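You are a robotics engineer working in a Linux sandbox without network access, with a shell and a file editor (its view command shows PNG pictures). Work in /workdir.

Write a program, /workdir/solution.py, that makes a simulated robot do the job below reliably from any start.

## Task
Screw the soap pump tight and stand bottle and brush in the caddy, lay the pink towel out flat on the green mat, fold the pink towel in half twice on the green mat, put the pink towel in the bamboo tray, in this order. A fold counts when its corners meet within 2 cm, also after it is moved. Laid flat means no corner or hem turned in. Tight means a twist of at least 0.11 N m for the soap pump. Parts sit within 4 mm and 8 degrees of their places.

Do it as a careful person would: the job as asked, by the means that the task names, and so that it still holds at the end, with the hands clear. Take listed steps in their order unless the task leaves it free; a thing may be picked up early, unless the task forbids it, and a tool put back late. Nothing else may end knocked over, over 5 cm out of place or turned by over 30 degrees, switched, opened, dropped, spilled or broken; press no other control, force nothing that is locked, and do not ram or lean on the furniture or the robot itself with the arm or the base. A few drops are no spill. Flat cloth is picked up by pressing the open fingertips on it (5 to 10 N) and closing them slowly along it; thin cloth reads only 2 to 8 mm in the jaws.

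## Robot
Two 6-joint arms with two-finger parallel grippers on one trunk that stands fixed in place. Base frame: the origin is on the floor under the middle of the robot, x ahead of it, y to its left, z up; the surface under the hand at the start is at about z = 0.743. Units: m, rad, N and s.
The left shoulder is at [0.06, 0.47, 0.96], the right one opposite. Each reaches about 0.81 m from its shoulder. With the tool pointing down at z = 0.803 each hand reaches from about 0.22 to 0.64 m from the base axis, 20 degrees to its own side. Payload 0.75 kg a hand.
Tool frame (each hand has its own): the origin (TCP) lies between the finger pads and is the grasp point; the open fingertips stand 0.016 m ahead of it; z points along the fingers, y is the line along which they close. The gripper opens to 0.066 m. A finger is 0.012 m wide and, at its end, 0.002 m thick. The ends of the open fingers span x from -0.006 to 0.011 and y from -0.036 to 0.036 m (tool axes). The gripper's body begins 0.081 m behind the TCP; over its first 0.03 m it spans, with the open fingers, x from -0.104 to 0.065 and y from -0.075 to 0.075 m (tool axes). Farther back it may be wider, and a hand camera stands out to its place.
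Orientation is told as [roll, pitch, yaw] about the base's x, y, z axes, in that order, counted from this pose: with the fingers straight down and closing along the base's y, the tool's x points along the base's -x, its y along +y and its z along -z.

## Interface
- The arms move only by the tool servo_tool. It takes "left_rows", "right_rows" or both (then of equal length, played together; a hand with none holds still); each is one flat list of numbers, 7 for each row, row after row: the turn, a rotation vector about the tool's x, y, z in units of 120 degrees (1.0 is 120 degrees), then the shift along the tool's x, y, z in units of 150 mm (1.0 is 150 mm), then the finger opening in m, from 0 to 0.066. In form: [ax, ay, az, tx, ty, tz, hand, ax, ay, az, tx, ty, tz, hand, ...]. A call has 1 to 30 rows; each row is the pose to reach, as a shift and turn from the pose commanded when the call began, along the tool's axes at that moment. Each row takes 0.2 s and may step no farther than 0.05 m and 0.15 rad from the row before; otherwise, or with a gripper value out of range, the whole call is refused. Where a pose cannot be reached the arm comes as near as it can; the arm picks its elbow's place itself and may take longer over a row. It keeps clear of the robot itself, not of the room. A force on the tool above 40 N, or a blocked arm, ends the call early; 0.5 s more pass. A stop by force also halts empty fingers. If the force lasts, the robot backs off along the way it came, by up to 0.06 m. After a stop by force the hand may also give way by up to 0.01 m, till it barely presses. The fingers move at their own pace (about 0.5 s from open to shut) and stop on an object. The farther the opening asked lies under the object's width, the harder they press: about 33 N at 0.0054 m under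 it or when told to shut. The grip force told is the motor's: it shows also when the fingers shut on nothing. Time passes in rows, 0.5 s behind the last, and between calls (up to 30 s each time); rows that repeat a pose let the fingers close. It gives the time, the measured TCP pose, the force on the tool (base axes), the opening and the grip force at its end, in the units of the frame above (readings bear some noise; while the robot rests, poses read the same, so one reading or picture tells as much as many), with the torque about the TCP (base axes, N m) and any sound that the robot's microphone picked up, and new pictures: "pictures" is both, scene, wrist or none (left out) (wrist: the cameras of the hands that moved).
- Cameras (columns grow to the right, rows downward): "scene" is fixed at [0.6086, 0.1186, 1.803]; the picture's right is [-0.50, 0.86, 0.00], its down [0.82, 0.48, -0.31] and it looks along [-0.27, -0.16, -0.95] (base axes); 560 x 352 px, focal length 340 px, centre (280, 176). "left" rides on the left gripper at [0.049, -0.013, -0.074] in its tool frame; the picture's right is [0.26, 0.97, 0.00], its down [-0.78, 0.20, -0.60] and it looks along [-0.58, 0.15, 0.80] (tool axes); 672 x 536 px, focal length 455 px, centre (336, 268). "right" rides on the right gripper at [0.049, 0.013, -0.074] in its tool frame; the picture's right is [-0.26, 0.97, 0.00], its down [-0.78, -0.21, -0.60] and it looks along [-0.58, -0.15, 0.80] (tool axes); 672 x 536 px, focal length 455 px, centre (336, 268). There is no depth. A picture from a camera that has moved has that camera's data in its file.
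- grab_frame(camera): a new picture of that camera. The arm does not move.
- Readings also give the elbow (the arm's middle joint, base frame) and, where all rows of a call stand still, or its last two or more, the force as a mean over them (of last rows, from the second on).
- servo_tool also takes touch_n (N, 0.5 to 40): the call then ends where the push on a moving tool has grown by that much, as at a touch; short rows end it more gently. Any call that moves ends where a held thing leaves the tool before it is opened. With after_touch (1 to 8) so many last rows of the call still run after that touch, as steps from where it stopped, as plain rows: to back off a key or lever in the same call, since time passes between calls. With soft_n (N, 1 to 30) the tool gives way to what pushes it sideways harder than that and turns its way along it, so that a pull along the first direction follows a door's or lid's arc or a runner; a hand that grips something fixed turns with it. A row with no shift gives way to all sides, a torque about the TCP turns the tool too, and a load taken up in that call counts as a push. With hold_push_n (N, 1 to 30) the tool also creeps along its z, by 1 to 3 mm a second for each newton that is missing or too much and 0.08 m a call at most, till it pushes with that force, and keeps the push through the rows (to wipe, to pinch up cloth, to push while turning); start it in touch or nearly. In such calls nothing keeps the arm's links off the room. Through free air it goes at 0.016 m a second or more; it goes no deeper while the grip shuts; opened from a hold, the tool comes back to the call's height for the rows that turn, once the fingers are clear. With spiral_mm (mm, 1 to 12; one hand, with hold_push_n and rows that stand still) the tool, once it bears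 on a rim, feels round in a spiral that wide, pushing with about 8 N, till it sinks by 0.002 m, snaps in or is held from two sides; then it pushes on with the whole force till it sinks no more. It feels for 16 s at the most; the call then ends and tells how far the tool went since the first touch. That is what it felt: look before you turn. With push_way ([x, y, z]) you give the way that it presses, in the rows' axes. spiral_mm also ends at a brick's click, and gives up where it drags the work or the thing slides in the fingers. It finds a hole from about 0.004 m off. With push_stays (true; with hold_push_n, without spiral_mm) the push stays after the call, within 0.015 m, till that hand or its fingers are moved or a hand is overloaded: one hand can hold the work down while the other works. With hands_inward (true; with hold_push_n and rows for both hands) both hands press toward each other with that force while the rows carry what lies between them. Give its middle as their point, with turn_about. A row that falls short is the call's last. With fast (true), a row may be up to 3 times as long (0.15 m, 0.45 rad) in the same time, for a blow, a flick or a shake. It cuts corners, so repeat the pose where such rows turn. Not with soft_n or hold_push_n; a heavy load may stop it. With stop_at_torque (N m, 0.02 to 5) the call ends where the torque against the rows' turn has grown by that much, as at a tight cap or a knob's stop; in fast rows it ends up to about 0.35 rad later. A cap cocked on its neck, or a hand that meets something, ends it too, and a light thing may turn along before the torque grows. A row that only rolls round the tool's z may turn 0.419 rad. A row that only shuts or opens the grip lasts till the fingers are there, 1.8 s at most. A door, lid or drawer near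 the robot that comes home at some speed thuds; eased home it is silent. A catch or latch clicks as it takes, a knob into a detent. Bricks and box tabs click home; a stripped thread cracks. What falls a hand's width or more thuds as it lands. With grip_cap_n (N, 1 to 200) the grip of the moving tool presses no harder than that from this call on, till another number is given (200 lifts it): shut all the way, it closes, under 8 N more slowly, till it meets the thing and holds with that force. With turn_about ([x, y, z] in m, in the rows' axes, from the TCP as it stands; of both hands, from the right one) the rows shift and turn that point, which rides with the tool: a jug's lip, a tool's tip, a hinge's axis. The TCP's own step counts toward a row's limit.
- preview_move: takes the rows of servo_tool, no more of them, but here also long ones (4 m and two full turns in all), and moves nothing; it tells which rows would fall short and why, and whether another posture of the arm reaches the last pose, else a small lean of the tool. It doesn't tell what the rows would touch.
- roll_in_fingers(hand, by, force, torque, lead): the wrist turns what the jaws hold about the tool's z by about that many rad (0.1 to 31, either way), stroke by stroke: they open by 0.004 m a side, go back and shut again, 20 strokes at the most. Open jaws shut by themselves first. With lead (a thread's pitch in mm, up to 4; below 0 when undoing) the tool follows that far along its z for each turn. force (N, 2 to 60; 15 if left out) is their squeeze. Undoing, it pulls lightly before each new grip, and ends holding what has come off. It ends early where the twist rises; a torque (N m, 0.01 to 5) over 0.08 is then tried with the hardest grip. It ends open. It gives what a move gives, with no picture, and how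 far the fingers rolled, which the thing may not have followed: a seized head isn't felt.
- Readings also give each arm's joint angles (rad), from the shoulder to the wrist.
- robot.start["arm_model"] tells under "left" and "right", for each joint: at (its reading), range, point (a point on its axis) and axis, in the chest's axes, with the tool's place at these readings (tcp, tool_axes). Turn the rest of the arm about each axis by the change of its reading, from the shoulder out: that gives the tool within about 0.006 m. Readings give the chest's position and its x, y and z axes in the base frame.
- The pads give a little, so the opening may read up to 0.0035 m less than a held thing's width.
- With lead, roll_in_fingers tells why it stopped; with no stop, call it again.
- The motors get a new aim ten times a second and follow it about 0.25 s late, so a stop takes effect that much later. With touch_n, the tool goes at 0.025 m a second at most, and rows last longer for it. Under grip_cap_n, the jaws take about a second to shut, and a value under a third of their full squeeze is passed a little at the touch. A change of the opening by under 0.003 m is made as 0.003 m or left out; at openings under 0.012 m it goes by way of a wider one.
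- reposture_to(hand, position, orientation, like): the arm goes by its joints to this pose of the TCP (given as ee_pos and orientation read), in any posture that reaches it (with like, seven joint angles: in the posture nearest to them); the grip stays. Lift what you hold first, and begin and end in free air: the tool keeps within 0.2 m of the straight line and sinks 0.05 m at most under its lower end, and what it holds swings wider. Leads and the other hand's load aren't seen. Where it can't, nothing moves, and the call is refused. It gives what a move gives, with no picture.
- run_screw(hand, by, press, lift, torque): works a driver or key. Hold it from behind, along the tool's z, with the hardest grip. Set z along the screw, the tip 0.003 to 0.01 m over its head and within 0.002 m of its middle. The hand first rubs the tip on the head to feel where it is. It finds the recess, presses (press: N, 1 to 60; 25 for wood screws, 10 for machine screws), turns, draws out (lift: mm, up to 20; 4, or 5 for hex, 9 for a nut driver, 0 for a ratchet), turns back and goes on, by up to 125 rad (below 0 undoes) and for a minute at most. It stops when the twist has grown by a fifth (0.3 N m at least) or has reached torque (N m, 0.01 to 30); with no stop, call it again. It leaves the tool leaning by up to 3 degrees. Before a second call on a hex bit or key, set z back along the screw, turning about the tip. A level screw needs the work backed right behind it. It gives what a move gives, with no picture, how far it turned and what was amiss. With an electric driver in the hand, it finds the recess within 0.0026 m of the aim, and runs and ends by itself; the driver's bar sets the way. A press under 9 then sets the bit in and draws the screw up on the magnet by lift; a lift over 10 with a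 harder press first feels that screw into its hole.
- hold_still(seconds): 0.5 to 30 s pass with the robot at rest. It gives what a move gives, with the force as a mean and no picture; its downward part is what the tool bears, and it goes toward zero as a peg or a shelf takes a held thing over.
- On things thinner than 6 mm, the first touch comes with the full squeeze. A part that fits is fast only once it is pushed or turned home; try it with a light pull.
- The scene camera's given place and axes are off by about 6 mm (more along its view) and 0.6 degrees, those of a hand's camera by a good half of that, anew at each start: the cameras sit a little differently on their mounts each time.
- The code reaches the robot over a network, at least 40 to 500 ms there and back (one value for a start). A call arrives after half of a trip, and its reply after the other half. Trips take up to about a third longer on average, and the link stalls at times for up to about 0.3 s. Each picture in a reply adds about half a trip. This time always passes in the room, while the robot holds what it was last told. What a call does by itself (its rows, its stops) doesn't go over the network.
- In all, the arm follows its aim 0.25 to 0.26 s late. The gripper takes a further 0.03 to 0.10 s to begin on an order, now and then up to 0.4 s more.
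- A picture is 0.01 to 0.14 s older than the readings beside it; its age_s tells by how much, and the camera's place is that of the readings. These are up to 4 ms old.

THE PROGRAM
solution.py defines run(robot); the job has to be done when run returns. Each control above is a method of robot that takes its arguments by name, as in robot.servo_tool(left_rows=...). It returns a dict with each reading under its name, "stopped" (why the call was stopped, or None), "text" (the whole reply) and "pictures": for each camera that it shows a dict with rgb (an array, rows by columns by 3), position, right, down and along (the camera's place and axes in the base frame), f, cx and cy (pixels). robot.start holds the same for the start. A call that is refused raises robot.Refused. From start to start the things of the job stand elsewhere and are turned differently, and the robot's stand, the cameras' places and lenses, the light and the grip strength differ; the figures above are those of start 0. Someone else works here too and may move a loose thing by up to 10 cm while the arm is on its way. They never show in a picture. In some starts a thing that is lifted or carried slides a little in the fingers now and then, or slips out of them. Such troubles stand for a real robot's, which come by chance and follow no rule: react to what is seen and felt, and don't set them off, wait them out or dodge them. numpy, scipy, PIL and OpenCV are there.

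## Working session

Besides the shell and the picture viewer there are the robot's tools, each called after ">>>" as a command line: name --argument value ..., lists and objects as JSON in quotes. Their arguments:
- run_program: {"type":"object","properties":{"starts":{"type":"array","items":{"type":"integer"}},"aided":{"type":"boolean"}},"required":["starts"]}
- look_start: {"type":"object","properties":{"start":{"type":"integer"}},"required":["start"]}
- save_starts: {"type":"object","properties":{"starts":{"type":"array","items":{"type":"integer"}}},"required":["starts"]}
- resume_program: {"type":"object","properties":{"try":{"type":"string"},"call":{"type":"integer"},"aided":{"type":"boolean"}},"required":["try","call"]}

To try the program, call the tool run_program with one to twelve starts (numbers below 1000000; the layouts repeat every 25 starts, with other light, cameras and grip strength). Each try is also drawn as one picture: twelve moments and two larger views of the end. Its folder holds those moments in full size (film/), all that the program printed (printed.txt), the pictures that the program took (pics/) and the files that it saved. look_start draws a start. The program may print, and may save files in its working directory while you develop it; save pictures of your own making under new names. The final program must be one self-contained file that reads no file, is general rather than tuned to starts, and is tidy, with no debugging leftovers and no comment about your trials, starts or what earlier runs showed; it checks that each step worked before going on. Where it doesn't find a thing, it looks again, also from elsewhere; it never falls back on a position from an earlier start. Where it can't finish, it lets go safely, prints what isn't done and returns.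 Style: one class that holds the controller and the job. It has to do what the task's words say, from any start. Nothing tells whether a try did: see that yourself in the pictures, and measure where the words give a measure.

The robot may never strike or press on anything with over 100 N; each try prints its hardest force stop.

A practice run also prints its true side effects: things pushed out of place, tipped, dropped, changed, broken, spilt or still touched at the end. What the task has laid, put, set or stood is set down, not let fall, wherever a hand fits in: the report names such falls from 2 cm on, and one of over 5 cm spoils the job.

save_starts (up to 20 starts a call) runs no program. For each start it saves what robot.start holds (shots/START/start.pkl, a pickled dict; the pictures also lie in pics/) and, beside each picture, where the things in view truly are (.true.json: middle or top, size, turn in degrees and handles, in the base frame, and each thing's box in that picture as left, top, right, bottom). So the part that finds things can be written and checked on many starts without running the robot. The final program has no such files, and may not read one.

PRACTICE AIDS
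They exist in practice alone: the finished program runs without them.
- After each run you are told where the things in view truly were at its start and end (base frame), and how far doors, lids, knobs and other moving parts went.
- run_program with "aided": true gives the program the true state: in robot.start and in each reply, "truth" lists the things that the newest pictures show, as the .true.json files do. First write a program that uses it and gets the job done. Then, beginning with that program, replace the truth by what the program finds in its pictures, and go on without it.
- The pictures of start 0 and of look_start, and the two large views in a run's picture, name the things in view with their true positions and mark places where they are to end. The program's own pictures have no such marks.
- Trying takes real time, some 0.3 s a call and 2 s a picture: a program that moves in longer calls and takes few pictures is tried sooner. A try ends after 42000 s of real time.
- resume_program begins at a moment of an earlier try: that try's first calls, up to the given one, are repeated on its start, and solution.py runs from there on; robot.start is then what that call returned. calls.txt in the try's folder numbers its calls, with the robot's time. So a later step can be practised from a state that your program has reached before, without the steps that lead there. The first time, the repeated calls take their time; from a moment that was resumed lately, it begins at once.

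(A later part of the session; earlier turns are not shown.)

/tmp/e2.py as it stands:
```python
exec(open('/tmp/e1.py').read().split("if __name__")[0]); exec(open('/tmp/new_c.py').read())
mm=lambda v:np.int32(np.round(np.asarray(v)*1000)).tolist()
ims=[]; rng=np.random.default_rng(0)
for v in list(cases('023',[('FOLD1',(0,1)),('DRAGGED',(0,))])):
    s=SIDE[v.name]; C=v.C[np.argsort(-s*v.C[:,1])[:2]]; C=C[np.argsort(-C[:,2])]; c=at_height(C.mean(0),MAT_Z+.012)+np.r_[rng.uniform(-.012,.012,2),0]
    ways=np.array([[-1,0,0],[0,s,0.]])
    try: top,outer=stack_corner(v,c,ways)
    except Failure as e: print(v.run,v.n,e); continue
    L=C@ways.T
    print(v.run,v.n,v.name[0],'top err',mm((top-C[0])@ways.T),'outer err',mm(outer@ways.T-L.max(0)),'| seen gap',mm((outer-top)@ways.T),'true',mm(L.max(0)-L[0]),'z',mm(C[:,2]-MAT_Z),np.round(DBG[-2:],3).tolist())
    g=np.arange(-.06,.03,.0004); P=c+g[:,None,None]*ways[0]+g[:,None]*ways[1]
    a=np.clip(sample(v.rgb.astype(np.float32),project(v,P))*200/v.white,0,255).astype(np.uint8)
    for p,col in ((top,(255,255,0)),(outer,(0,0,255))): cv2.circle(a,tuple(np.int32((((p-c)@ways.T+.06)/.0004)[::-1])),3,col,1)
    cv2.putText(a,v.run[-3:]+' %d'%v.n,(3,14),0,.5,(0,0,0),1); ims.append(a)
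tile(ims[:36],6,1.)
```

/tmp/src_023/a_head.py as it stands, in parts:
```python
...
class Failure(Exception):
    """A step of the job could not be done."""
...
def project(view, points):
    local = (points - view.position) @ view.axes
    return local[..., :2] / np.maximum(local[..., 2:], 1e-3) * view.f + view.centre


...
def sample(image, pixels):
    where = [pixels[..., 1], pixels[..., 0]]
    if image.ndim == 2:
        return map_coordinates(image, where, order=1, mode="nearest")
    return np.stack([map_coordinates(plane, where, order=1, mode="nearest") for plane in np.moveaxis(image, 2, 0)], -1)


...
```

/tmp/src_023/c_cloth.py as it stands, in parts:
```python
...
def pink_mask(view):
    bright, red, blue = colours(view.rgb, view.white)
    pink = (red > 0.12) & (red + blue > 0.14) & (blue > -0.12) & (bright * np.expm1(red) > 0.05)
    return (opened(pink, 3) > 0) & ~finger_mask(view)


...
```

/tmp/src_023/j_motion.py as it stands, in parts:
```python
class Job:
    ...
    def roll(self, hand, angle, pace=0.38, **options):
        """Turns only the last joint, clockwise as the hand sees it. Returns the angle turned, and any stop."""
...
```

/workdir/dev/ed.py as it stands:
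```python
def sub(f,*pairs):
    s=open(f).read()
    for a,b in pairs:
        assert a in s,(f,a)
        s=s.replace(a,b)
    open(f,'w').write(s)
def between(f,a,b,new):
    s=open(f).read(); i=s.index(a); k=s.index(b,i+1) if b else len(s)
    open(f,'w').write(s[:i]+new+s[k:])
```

View /workdir/dev/m1.png

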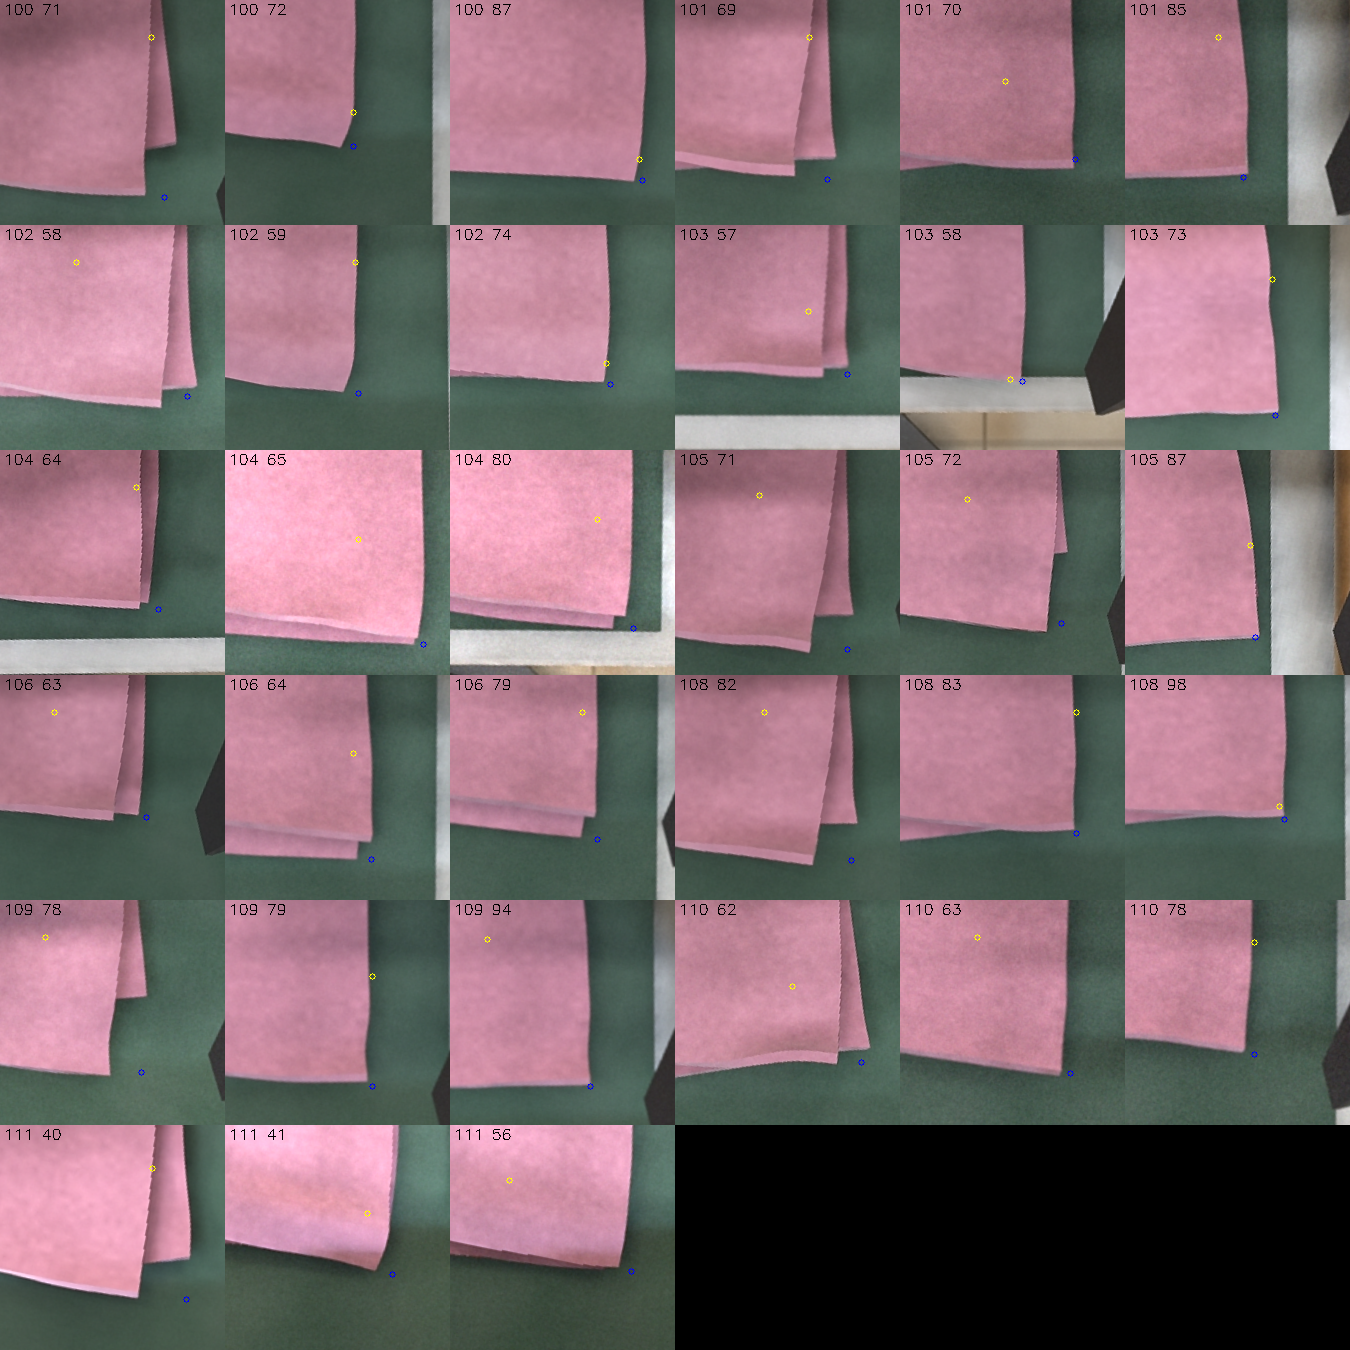

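```bash
cd /workdir/dev; cat > /tmp/new_c.py <<'E'
TH=float(sys.argv[1]); DBG=[]
def stack_corner(view, guess, ways):
    """Near a guess, between hems that face two ways: the corner of the top layer, and that of all layers together."""
    steps = np.arange(-0.08, 0.06, 0.0005)
    pixels = project(view, guess + steps[:, None, None] * ways[0] + steps[:, None] * ways[1])
    shade = np.log(sample(view.rgb.sum(2, dtype=np.float32), pixels) + 10)
    cloth = sample(pink_mask(view).astype(np.float32), pixels) > 0.5
    if cloth[40:70, 40:70].mean() < 0.7:
        raise Failure("the towel's corner is not in view")
    hems = []
    for shade, cloth in ((shade.T, cloth.T), (shade, cloth)):
        slope = np.abs(gaussian_filter(shade, (4, 1.3), order=(0, 1)))
        sharp = slope - (np.roll(slope, 5, 1) + np.roll(slope, -5, 1)) / 2
        DBG.append(np.percentile(sharp[40:100,40:100].max(1),[50,90]).round(3).tolist())
        last = np.argmax(~cloth & (steps > -0.05), 1)
        first = np.minimum(np.argmax((sharp > TH) & (steps > -0.05) | ~cloth & (steps > -0.05), 1) + 2, last)
        hems.append(steps[[first, last]])
    corners = np.full((2, 2), -0.025)
    for _ in range(3):
        for k in (0, 1):
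            along = steps - corners[0, 1 - k]
            for layer, band in enumerate(((along > -0.026) & (along < -0.005), (along > -0.036) & (along < -0.012))):
                places, reach = hems[k][layer, band], along[band]
                half = len(places) // 2
                slant = np.clip(np.median((places[-half:] - places[:half]) / (reach[-half:] - reach[:half])), -0.2, 0.2)
                corners[layer, k] = max(np.median(places - slant * reach), -0.04)
    return guess + corners[0] @ ways, guess + corners.max(0) @ ways
from scipy.ndimage import gaussian_filter
E
sed -i "s/np.round(DBG\[-2:\],3).tolist()/DBG[-2:]/" /tmp/e2.py; python3 /tmp/e2.py 0.011
```

```text
023_start100 71 l top err [5, -1] outer err [5, -9] | seen gap [0, 6] true [0, 14] z [19, 6] [[0.01, 0.013], [0.006, 0.008]]
023_start100 72 r top err [5, 0] outer err [5, 3] | seen gap [0, 3] true [0, 0] z [6, 5] [[0.006, 0.008], [0.006, 0.007]]
023_start100 87 r top err [5, 0] outer err [5, 1] | seen gap [0, 1] true [0, 0] z [11, 4] [[0.005, 0.007], [0.005, 0.006]]
023_start101 69 l top err [3, 1] outer err [7, 0] | seen gap [5, 17] true [0, 18] z [25, 6] [[0.009, 0.013], [0.006, 0.008]]
023_start101 70 r top err [-2, -1] outer err [5, -2] | seen gap [6, 2] true [0, 3] z [21, 4] [[0.006, 0.008], [0.007, 0.008]]
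023_start101 85 r top err [2, -1] outer err [3, -1] | seen gap [2, 0] true [1, 0] z [23, 4] [[0.007, 0.01], [0.008, 0.01]]
023_start102 58 l top err [2, 0] outer err [2, 1] | seen gap [0, 16] true [0, 15] z [22, 6] [[0.011, 0.017], [0.006, 0.009]]
023_start102 59 r top err [6, -5] outer err [-4, -2] | seen gap [1, 2] true [11, 0] z [4, 3] [[0.006, 0.011], [0.006, 0.009]]
023_start102 74 r top err [-6, -3] outer err [-5, -1] | seen gap [1, 2] true [0, 0] z [8, 3] [[0.007, 0.008], [0.004, 0.006]]
023_start103 57 l top err [1, 2] outer err [6, 1] | seen gap [5, 10] true [0, 11] z [23, 8] [[0.007, 0.01], [0.005, 0.007]]
023_start103 58 r top err [2, -2] outer err [2, -3] | seen gap [0, 1] true [0, 2] z [16, 3] [[0.004, 0.008], [0.004, 0.005]]
023_start103 73 r top err [1, -3] outer err [3, -2] | seen gap [1, 1] true [0, 0] z [14, 3] [[0.007, 0.012], [0.004, 0.005]]
023_start104 64 l top err [1, -5] outer err [1, -6] | seen gap [1, 4] true [0, 5] z [19, 3] [[0.007, 0.012], [0.007, 0.009]]
023_start104 65 r top err [6, 6] outer err [5, 7] | seen gap [1, 2] true [2, 0] z [15, 3] [[0.005, 0.006], [0.006, 0.007]]
023_start104 80 r top err [5, 5] outer err [6, 6] | seen gap [5, 2] true [5, 0] z [12, 3] [[0.006, 0.008], [0.005, 0.008]]
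023_start105 71 l top err [6, 0] outer err [9, 0] | seen gap [3, 19] true [0, 19] z [24, 5] [[0.01, 0.013], [0.006, 0.009]]
023_start105 72 r top err [-2, -1] outer err [6, -11] | seen gap [8, 0] true [0, 10] z [8, 3] [[0.007, 0.011], [0.006, 0.008]]
023_start105 87 r top err [5, -2] outer err [7, -1] | seen gap [1, 1] true [0, 1] z [13, 3] [[0.005, 0.008], [0.007, 0.009]]
023_start106 63 l top err [-5, 1] outer err [0, 0] | seen gap [5, 11] true [0, 12] z [22, 3] [[0.011, 0.018], [0.007, 0.009]]
023_start106 64 r top err [-6, -1] outer err [0, 0] | seen gap [14, 1] true [8, 0] z [19, 3] [[0.007, 0.009], [0.006, 0.008]]
023_start106 79 r top err [-4, 0] outer err [0, 1] | seen gap [13, 1] true [9, 0] z [17, 3] [[0.008, 0.012], [0.005, 0.007]]
023_start108 82 l top err [-3, 2] outer err [8, 0] | seen gap [11, 16] true [0, 18] z [23, 3] [[0.01, 0.013], [0.005, 0.007]]
023_start108 83 r top err [4, 0] outer err [5, -1] | seen gap [1, 1] true [0, 1] z [22, 3] [[0.004, 0.006], [0.004, 0.006]]
023_start108 98 r top err [4, 0] outer err [4, 0] | seen gap [0, 0] true [0, 0] z [21, 3] [[0.005, 0.006], [0.004, 0.005]]
023_start109 78 l top err [3, -1] outer err [6, -17] | seen gap [2, 0] true [0, 16] z [4, 3] [[0.009, 0.018], [0.008, 0.009]]
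023_start109 79 r top err [3, 1] outer err [3, 1] | seen gap [0, 0] true [0, 0] z [20, 4] [[0.007, 0.012], [0.005, 0.007]]
023_start109 94 r top err [2, 1] outer err [3, 2] | seen gap [1, 1] true [0, 0] z [18, 3] [[0.008, 0.01], [0.006, 0.009]]
023_start110 62 l top err [-4, 4] outer err [6, 1] | seen gap [10, 12] true [0, 14] z [24, 6] [[0.008, 0.011], [0.005, 0.007]]
023_start110 63 r top err [6, -5] outer err [7, -4] | seen gap [0, 1] true [0, 0] z [16, 3] [[0.009, 0.012], [0.006, 0.008]]
023_start110 78 r top err [6, -4] outer err [6, -3] | seen gap [0, 1] true [0, 0] z [14, 3] [[0.011, 0.015], [0.006, 0.009]]
023_start111 40 l top err [4, -2] outer err [5, -3] | seen gap [1, 21] true [0, 22] z [17, 7] [[0.008, 0.01], [0.005, 0.006]]
023_start111 41 r top err [-6, 5] outer err [4, 0] | seen gap [11, 0] true [0, 5] z [7, 3] [[0.008, 0.012], [0.006, 0.011]]
023_start111 56 r top err [-7, 3] outer err [3, 4] | seen gap [11, 1] true [1, 0] z [10, 3] [[0.007, 0.01], [0.005, 0.011]]
```

View /workdir/dev/m1.png

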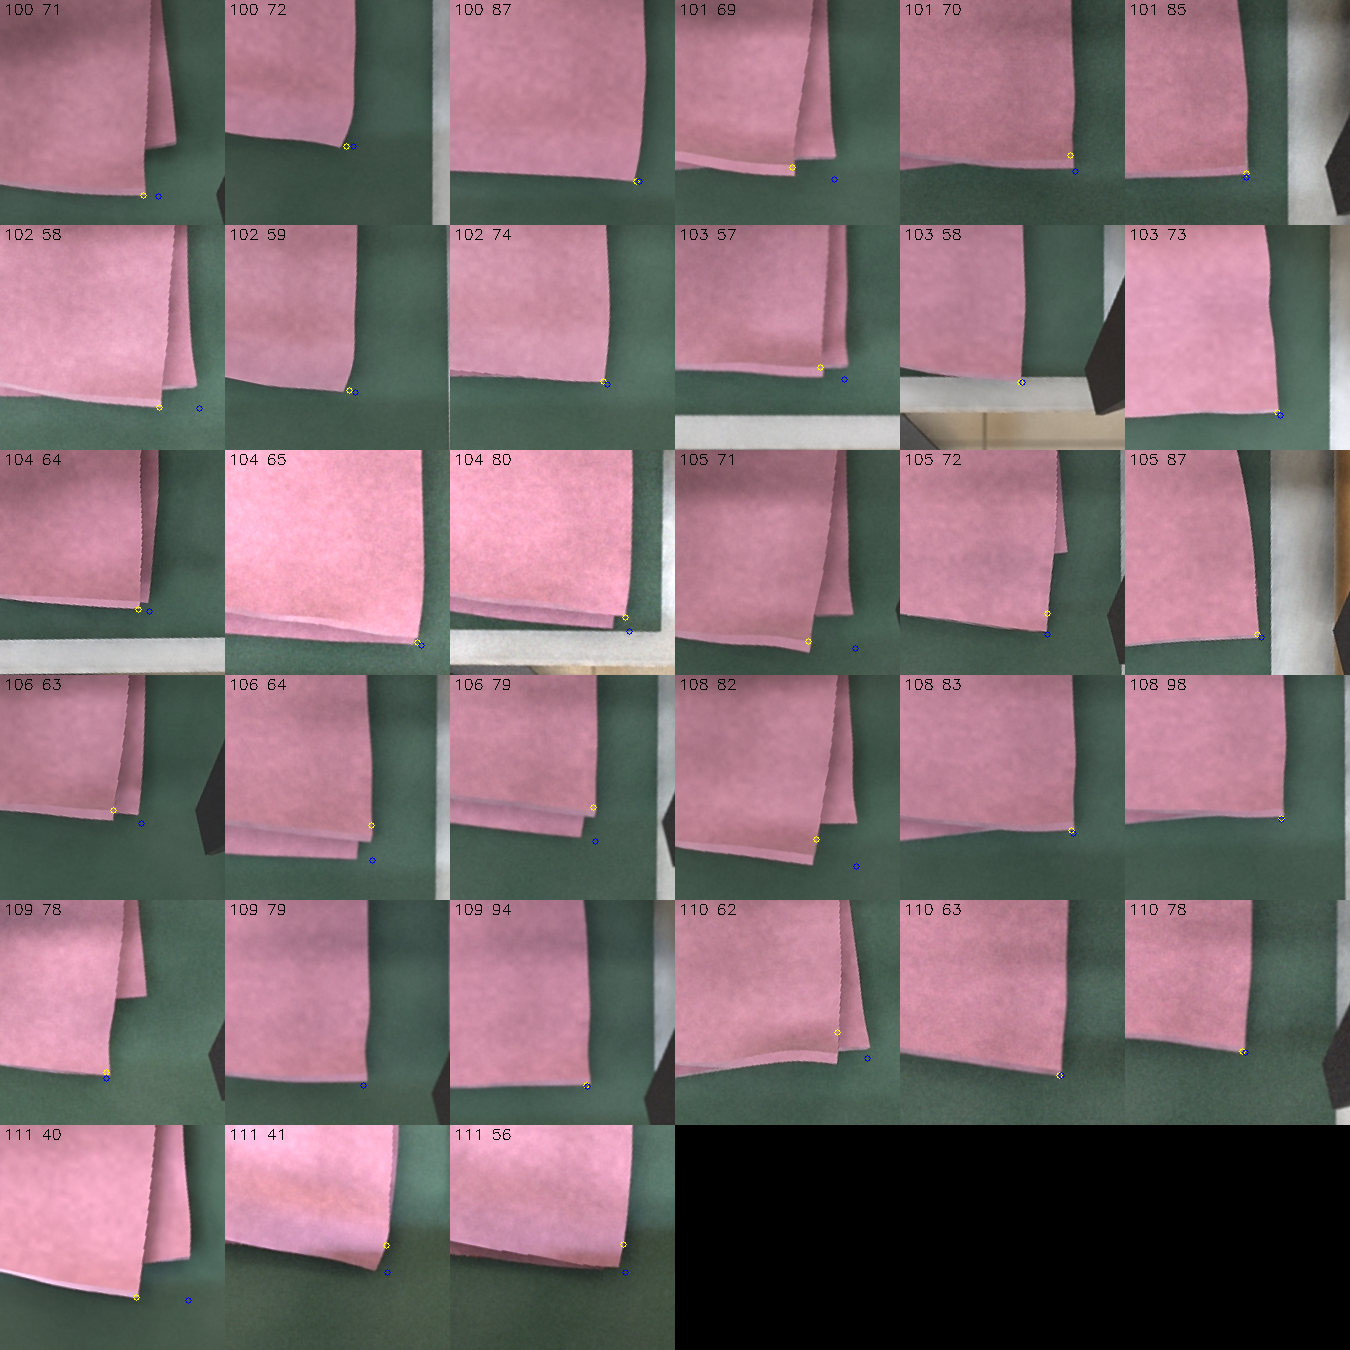

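```bash
cd /workdir/dev; python3 - <<'E'
from ed import *
sub('/tmp/new_c.py',("slope = np.abs(gaussian_filter(shade, (4, 1.3), order=(0, 1)))","slope = np.maximum(-gaussian_filter(shade, (3, 1.3), order=(0, 1)), 0)"),
("        hems.append(steps[[first, last]])\n","        hems.append(steps[[first, last]]); DBG[-1].append(np.median([sharp[i,f-2:f+4].max() for i,f in enumerate(first)][80:130]).round(3).item())\n"))
E
python3 /tmp/e2.py 0.016 | cut -c10-
```

```text
100 71 l top err [5, -2] outer err [5, -9] | seen gap [0, 7] true [0, 14] z [19, 6] [[0.008, 0.012, 0.21799999475479126], [0.006, 0.009, 0.09799999743700027]]
100 72 r top err [5, 0] outer err [5, 3] | seen gap [0, 3] true [0, 0] z [6, 5] [[0.009, 0.01, 0.25200000405311584], [0.008, 0.01, 0.24799999594688416]]
100 87 r top err [5, 0] outer err [5, 1] | seen gap [0, 1] true [0, 0] z [11, 4] [[0.006, 0.011, 0.2370000034570694], [0.007, 0.008, 0.23800000548362732]]
101 69 l top err [6, 2] outer err [7, 2] | seen gap [1, 18] true [0, 18] z [25, 6] [[0.004, 0.008, 0.2370000034570694], [0.006, 0.008, 0.09300000220537186]]
101 70 r top err [4, 0] outer err [4, -3] | seen gap [0, 0] true [0, 3] z [21, 4] [[0.007, 0.01, 0.2070000022649765], [0.009, 0.011, 0.23600000143051147]]
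101 85 r top err [2, 0] outer err [3, 0] | seen gap [1, 0] true [1, 0] z [23, 4] [[0.009, 0.012, 0.20399999618530273], [0.01, 0.012, 0.23100000619888306]]
102 58 l top err [2, 0] outer err [2, 1] | seen gap [0, 16] true [0, 15] z [22, 6] [[0.006, 0.008, 0.20000000298023224], [0.008, 0.012, 0.11299999803304672]]
102 59 r top err [7, -5] outer err [-4, -2] | seen gap [0, 2] true [11, 0] z [4, 3] [[0.006, 0.009, 0.22200000286102295], [0.008, 0.01, 0.2460000067949295]]
102 74 r top err [-6, -3] outer err [-5, -1] | seen gap [1, 2] true [0, 0] z [8, 3] [[0.008, 0.01, 0.22599999606609344], [0.007, 0.009, 0.24899999797344208]]
103 57 l top err [5, 3] outer err [6, 0] | seen gap [0, 9] true [0, 11] z [23, 8] [[0.005, 0.008, 0.20800000429153442], [0.006, 0.009, 0.10199999809265137]]
103 58 r top err [2, -2] outer err [2, -3] | seen gap [0, 1] true [0, 2] z [16, 3] [[0.006, 0.01, 0.014000000432133675], [0.005, 0.008, 0.23199999332427979]]
103 73 r top err [2, -3] outer err [3, -2] | seen gap [1, 1] true [0, 0] z [14, 3] [[0.004, 0.007, 0.22699999809265137], [0.005, 0.008, 0.25200000405311584]]
104 64 l top err [0, -5] outer err [1, -6] | seen gap [1, 4] true [0, 5] z [19, 3] [[0.008, 0.011, 0.28299999237060547], [0.007, 0.009, 0.1589999943971634]]
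104 65 r top err [6, 6] outer err [5, 7] | seen gap [1, 2] true [2, 0] z [15, 3] [[0.008, 0.011, 0.07599999755620956], [0.008, 0.011, 0.23399999737739563]]
104 80 r top err [5, 5] outer err [6, 6] | seen gap [5, 2] true [5, 0] z [12, 3] [[0.008, 0.012, 0.057999998331069946], [0.007, 0.011, 0.23100000619888306]]
105 71 l top err [9, 0] outer err [9, 0] | seen gap [0, 20] true [0, 19] z [24, 5] [[0.007, 0.012, 0.25699999928474426], [0.005, 0.009, 0.0989999994635582]]
105 72 r top err [5, -2] outer err [6, -12] | seen gap [1, 0] true [0, 10] z [8, 3] [[0.007, 0.01, 0.2280000001192093], [0.007, 0.011, 0.06599999964237213]]
105 87 r top err [6, -2] outer err [6, -1] | seen gap [0, 1] true [0, 1] z [13, 3] [[0.007, 0.01, 0.2150000035762787], [0.009, 0.012, 0.2590000033378601]]
106 63 l top err [-1, 0] outer err [0, 0] | seen gap [1, 12] true [0, 12] z [22, 3] [[0.005, 0.009, 0.25099998712539673], [0.005, 0.007, 0.10899999737739563]]
106 64 r top err [0, -1] outer err [0, 0] | seen gap [8, 1] true [8, 0] z [19, 3] [[0.007, 0.009, 0.029999999329447746], [0.008, 0.01, 0.22699999809265137]]
106 79 r top err [0, 0] outer err [0, 0] | seen gap [10, 1] true [9, 0] z [17, 3] [[0.008, 0.011, 0.02199999988079071], [0.006, 0.009, 0.20999999344348907]]
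108 82 l top err [7, 0] outer err [8, 1] | seen gap [0, 19] true [0, 18] z [23, 3] [[0.007, 0.009, 0.24400000274181366], [0.006, 0.01, 0.10300000011920929]]
108 83 r top err [5, 1] outer err [5, 0] | seen gap [0, 0] true [0, 1] z [22, 3] [[0.008, 0.009, 0.14399999380111694], [0.006, 0.008, 0.23999999463558197]]
108 98 r top err [4, 0] outer err [4, 0] | seen gap [0, 0] true [0, 0] z [21, 3] [[0.007, 0.01, 0.17800000309944153], [0.005, 0.007, 0.2280000001192093]]
109 78 l top err [4, -1] outer err [6, -17] | seen gap [2, 0] true [0, 16] z [4, 3] [[0.006, 0.01, 0.19699999690055847], [0.004, 0.006, 0.10000000149011612]]
109 79 r top err [2, 1] outer err [3, 1] | seen gap [1, 0] true [0, 0] z [20, 4] [[0.007, 0.008, 0.21299999952316284], [0.006, 0.009, 0.22300000488758087]]
109 94 r top err [2, 1] outer err [3, 2] | seen gap [1, 1] true [0, 0] z [18, 3] [[0.005, 0.009, 0.17800000309944153], [0.007, 0.011, 0.2150000035762787]]
110 62 l top err [7, 4] outer err [7, 3] | seen gap [0, 13] true [0, 14] z [24, 6] [[0.007, 0.01, 0.2160000056028366], [0.007, 0.009, 0.10499999672174454]]
110 63 r top err [6, -5] outer err [7, -4] | seen gap [0, 1] true [0, 0] z [16, 3] [[0.009, 0.013, 0.1940000057220459], [0.008, 0.01, 0.21199999749660492]]
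110 78 r top err [6, -4] outer err [6, -3] | seen gap [0, 1] true [0, 0] z [14, 3] [[0.01, 0.018, 0.1940000057220459], [0.007, 0.012, 0.20999999344348907]]
111 40 l top err [4, -2] outer err [5, -3] | seen gap [1, 21] true [0, 22] z [17, 7] [[0.005, 0.008, 0.3409999907016754], [0.006, 0.008, 0.1679999977350235]]
111 41 r top err [-6, 6] outer err [4, 1] | seen gap [11, 0] true [0, 5] z [7, 3] [[0.008, 0.013, 0.30000001192092896], [0.007, 0.009, 0.17299999296665192]]
111 56 r top err [-5, 3] outer err [3, 4] | seen gap [10, 1] true [1, 0] z [10, 3] [[0.008, 0.011, 0.15000000596046448], [0.005, 0.009, 0.2409999966621399]]
```

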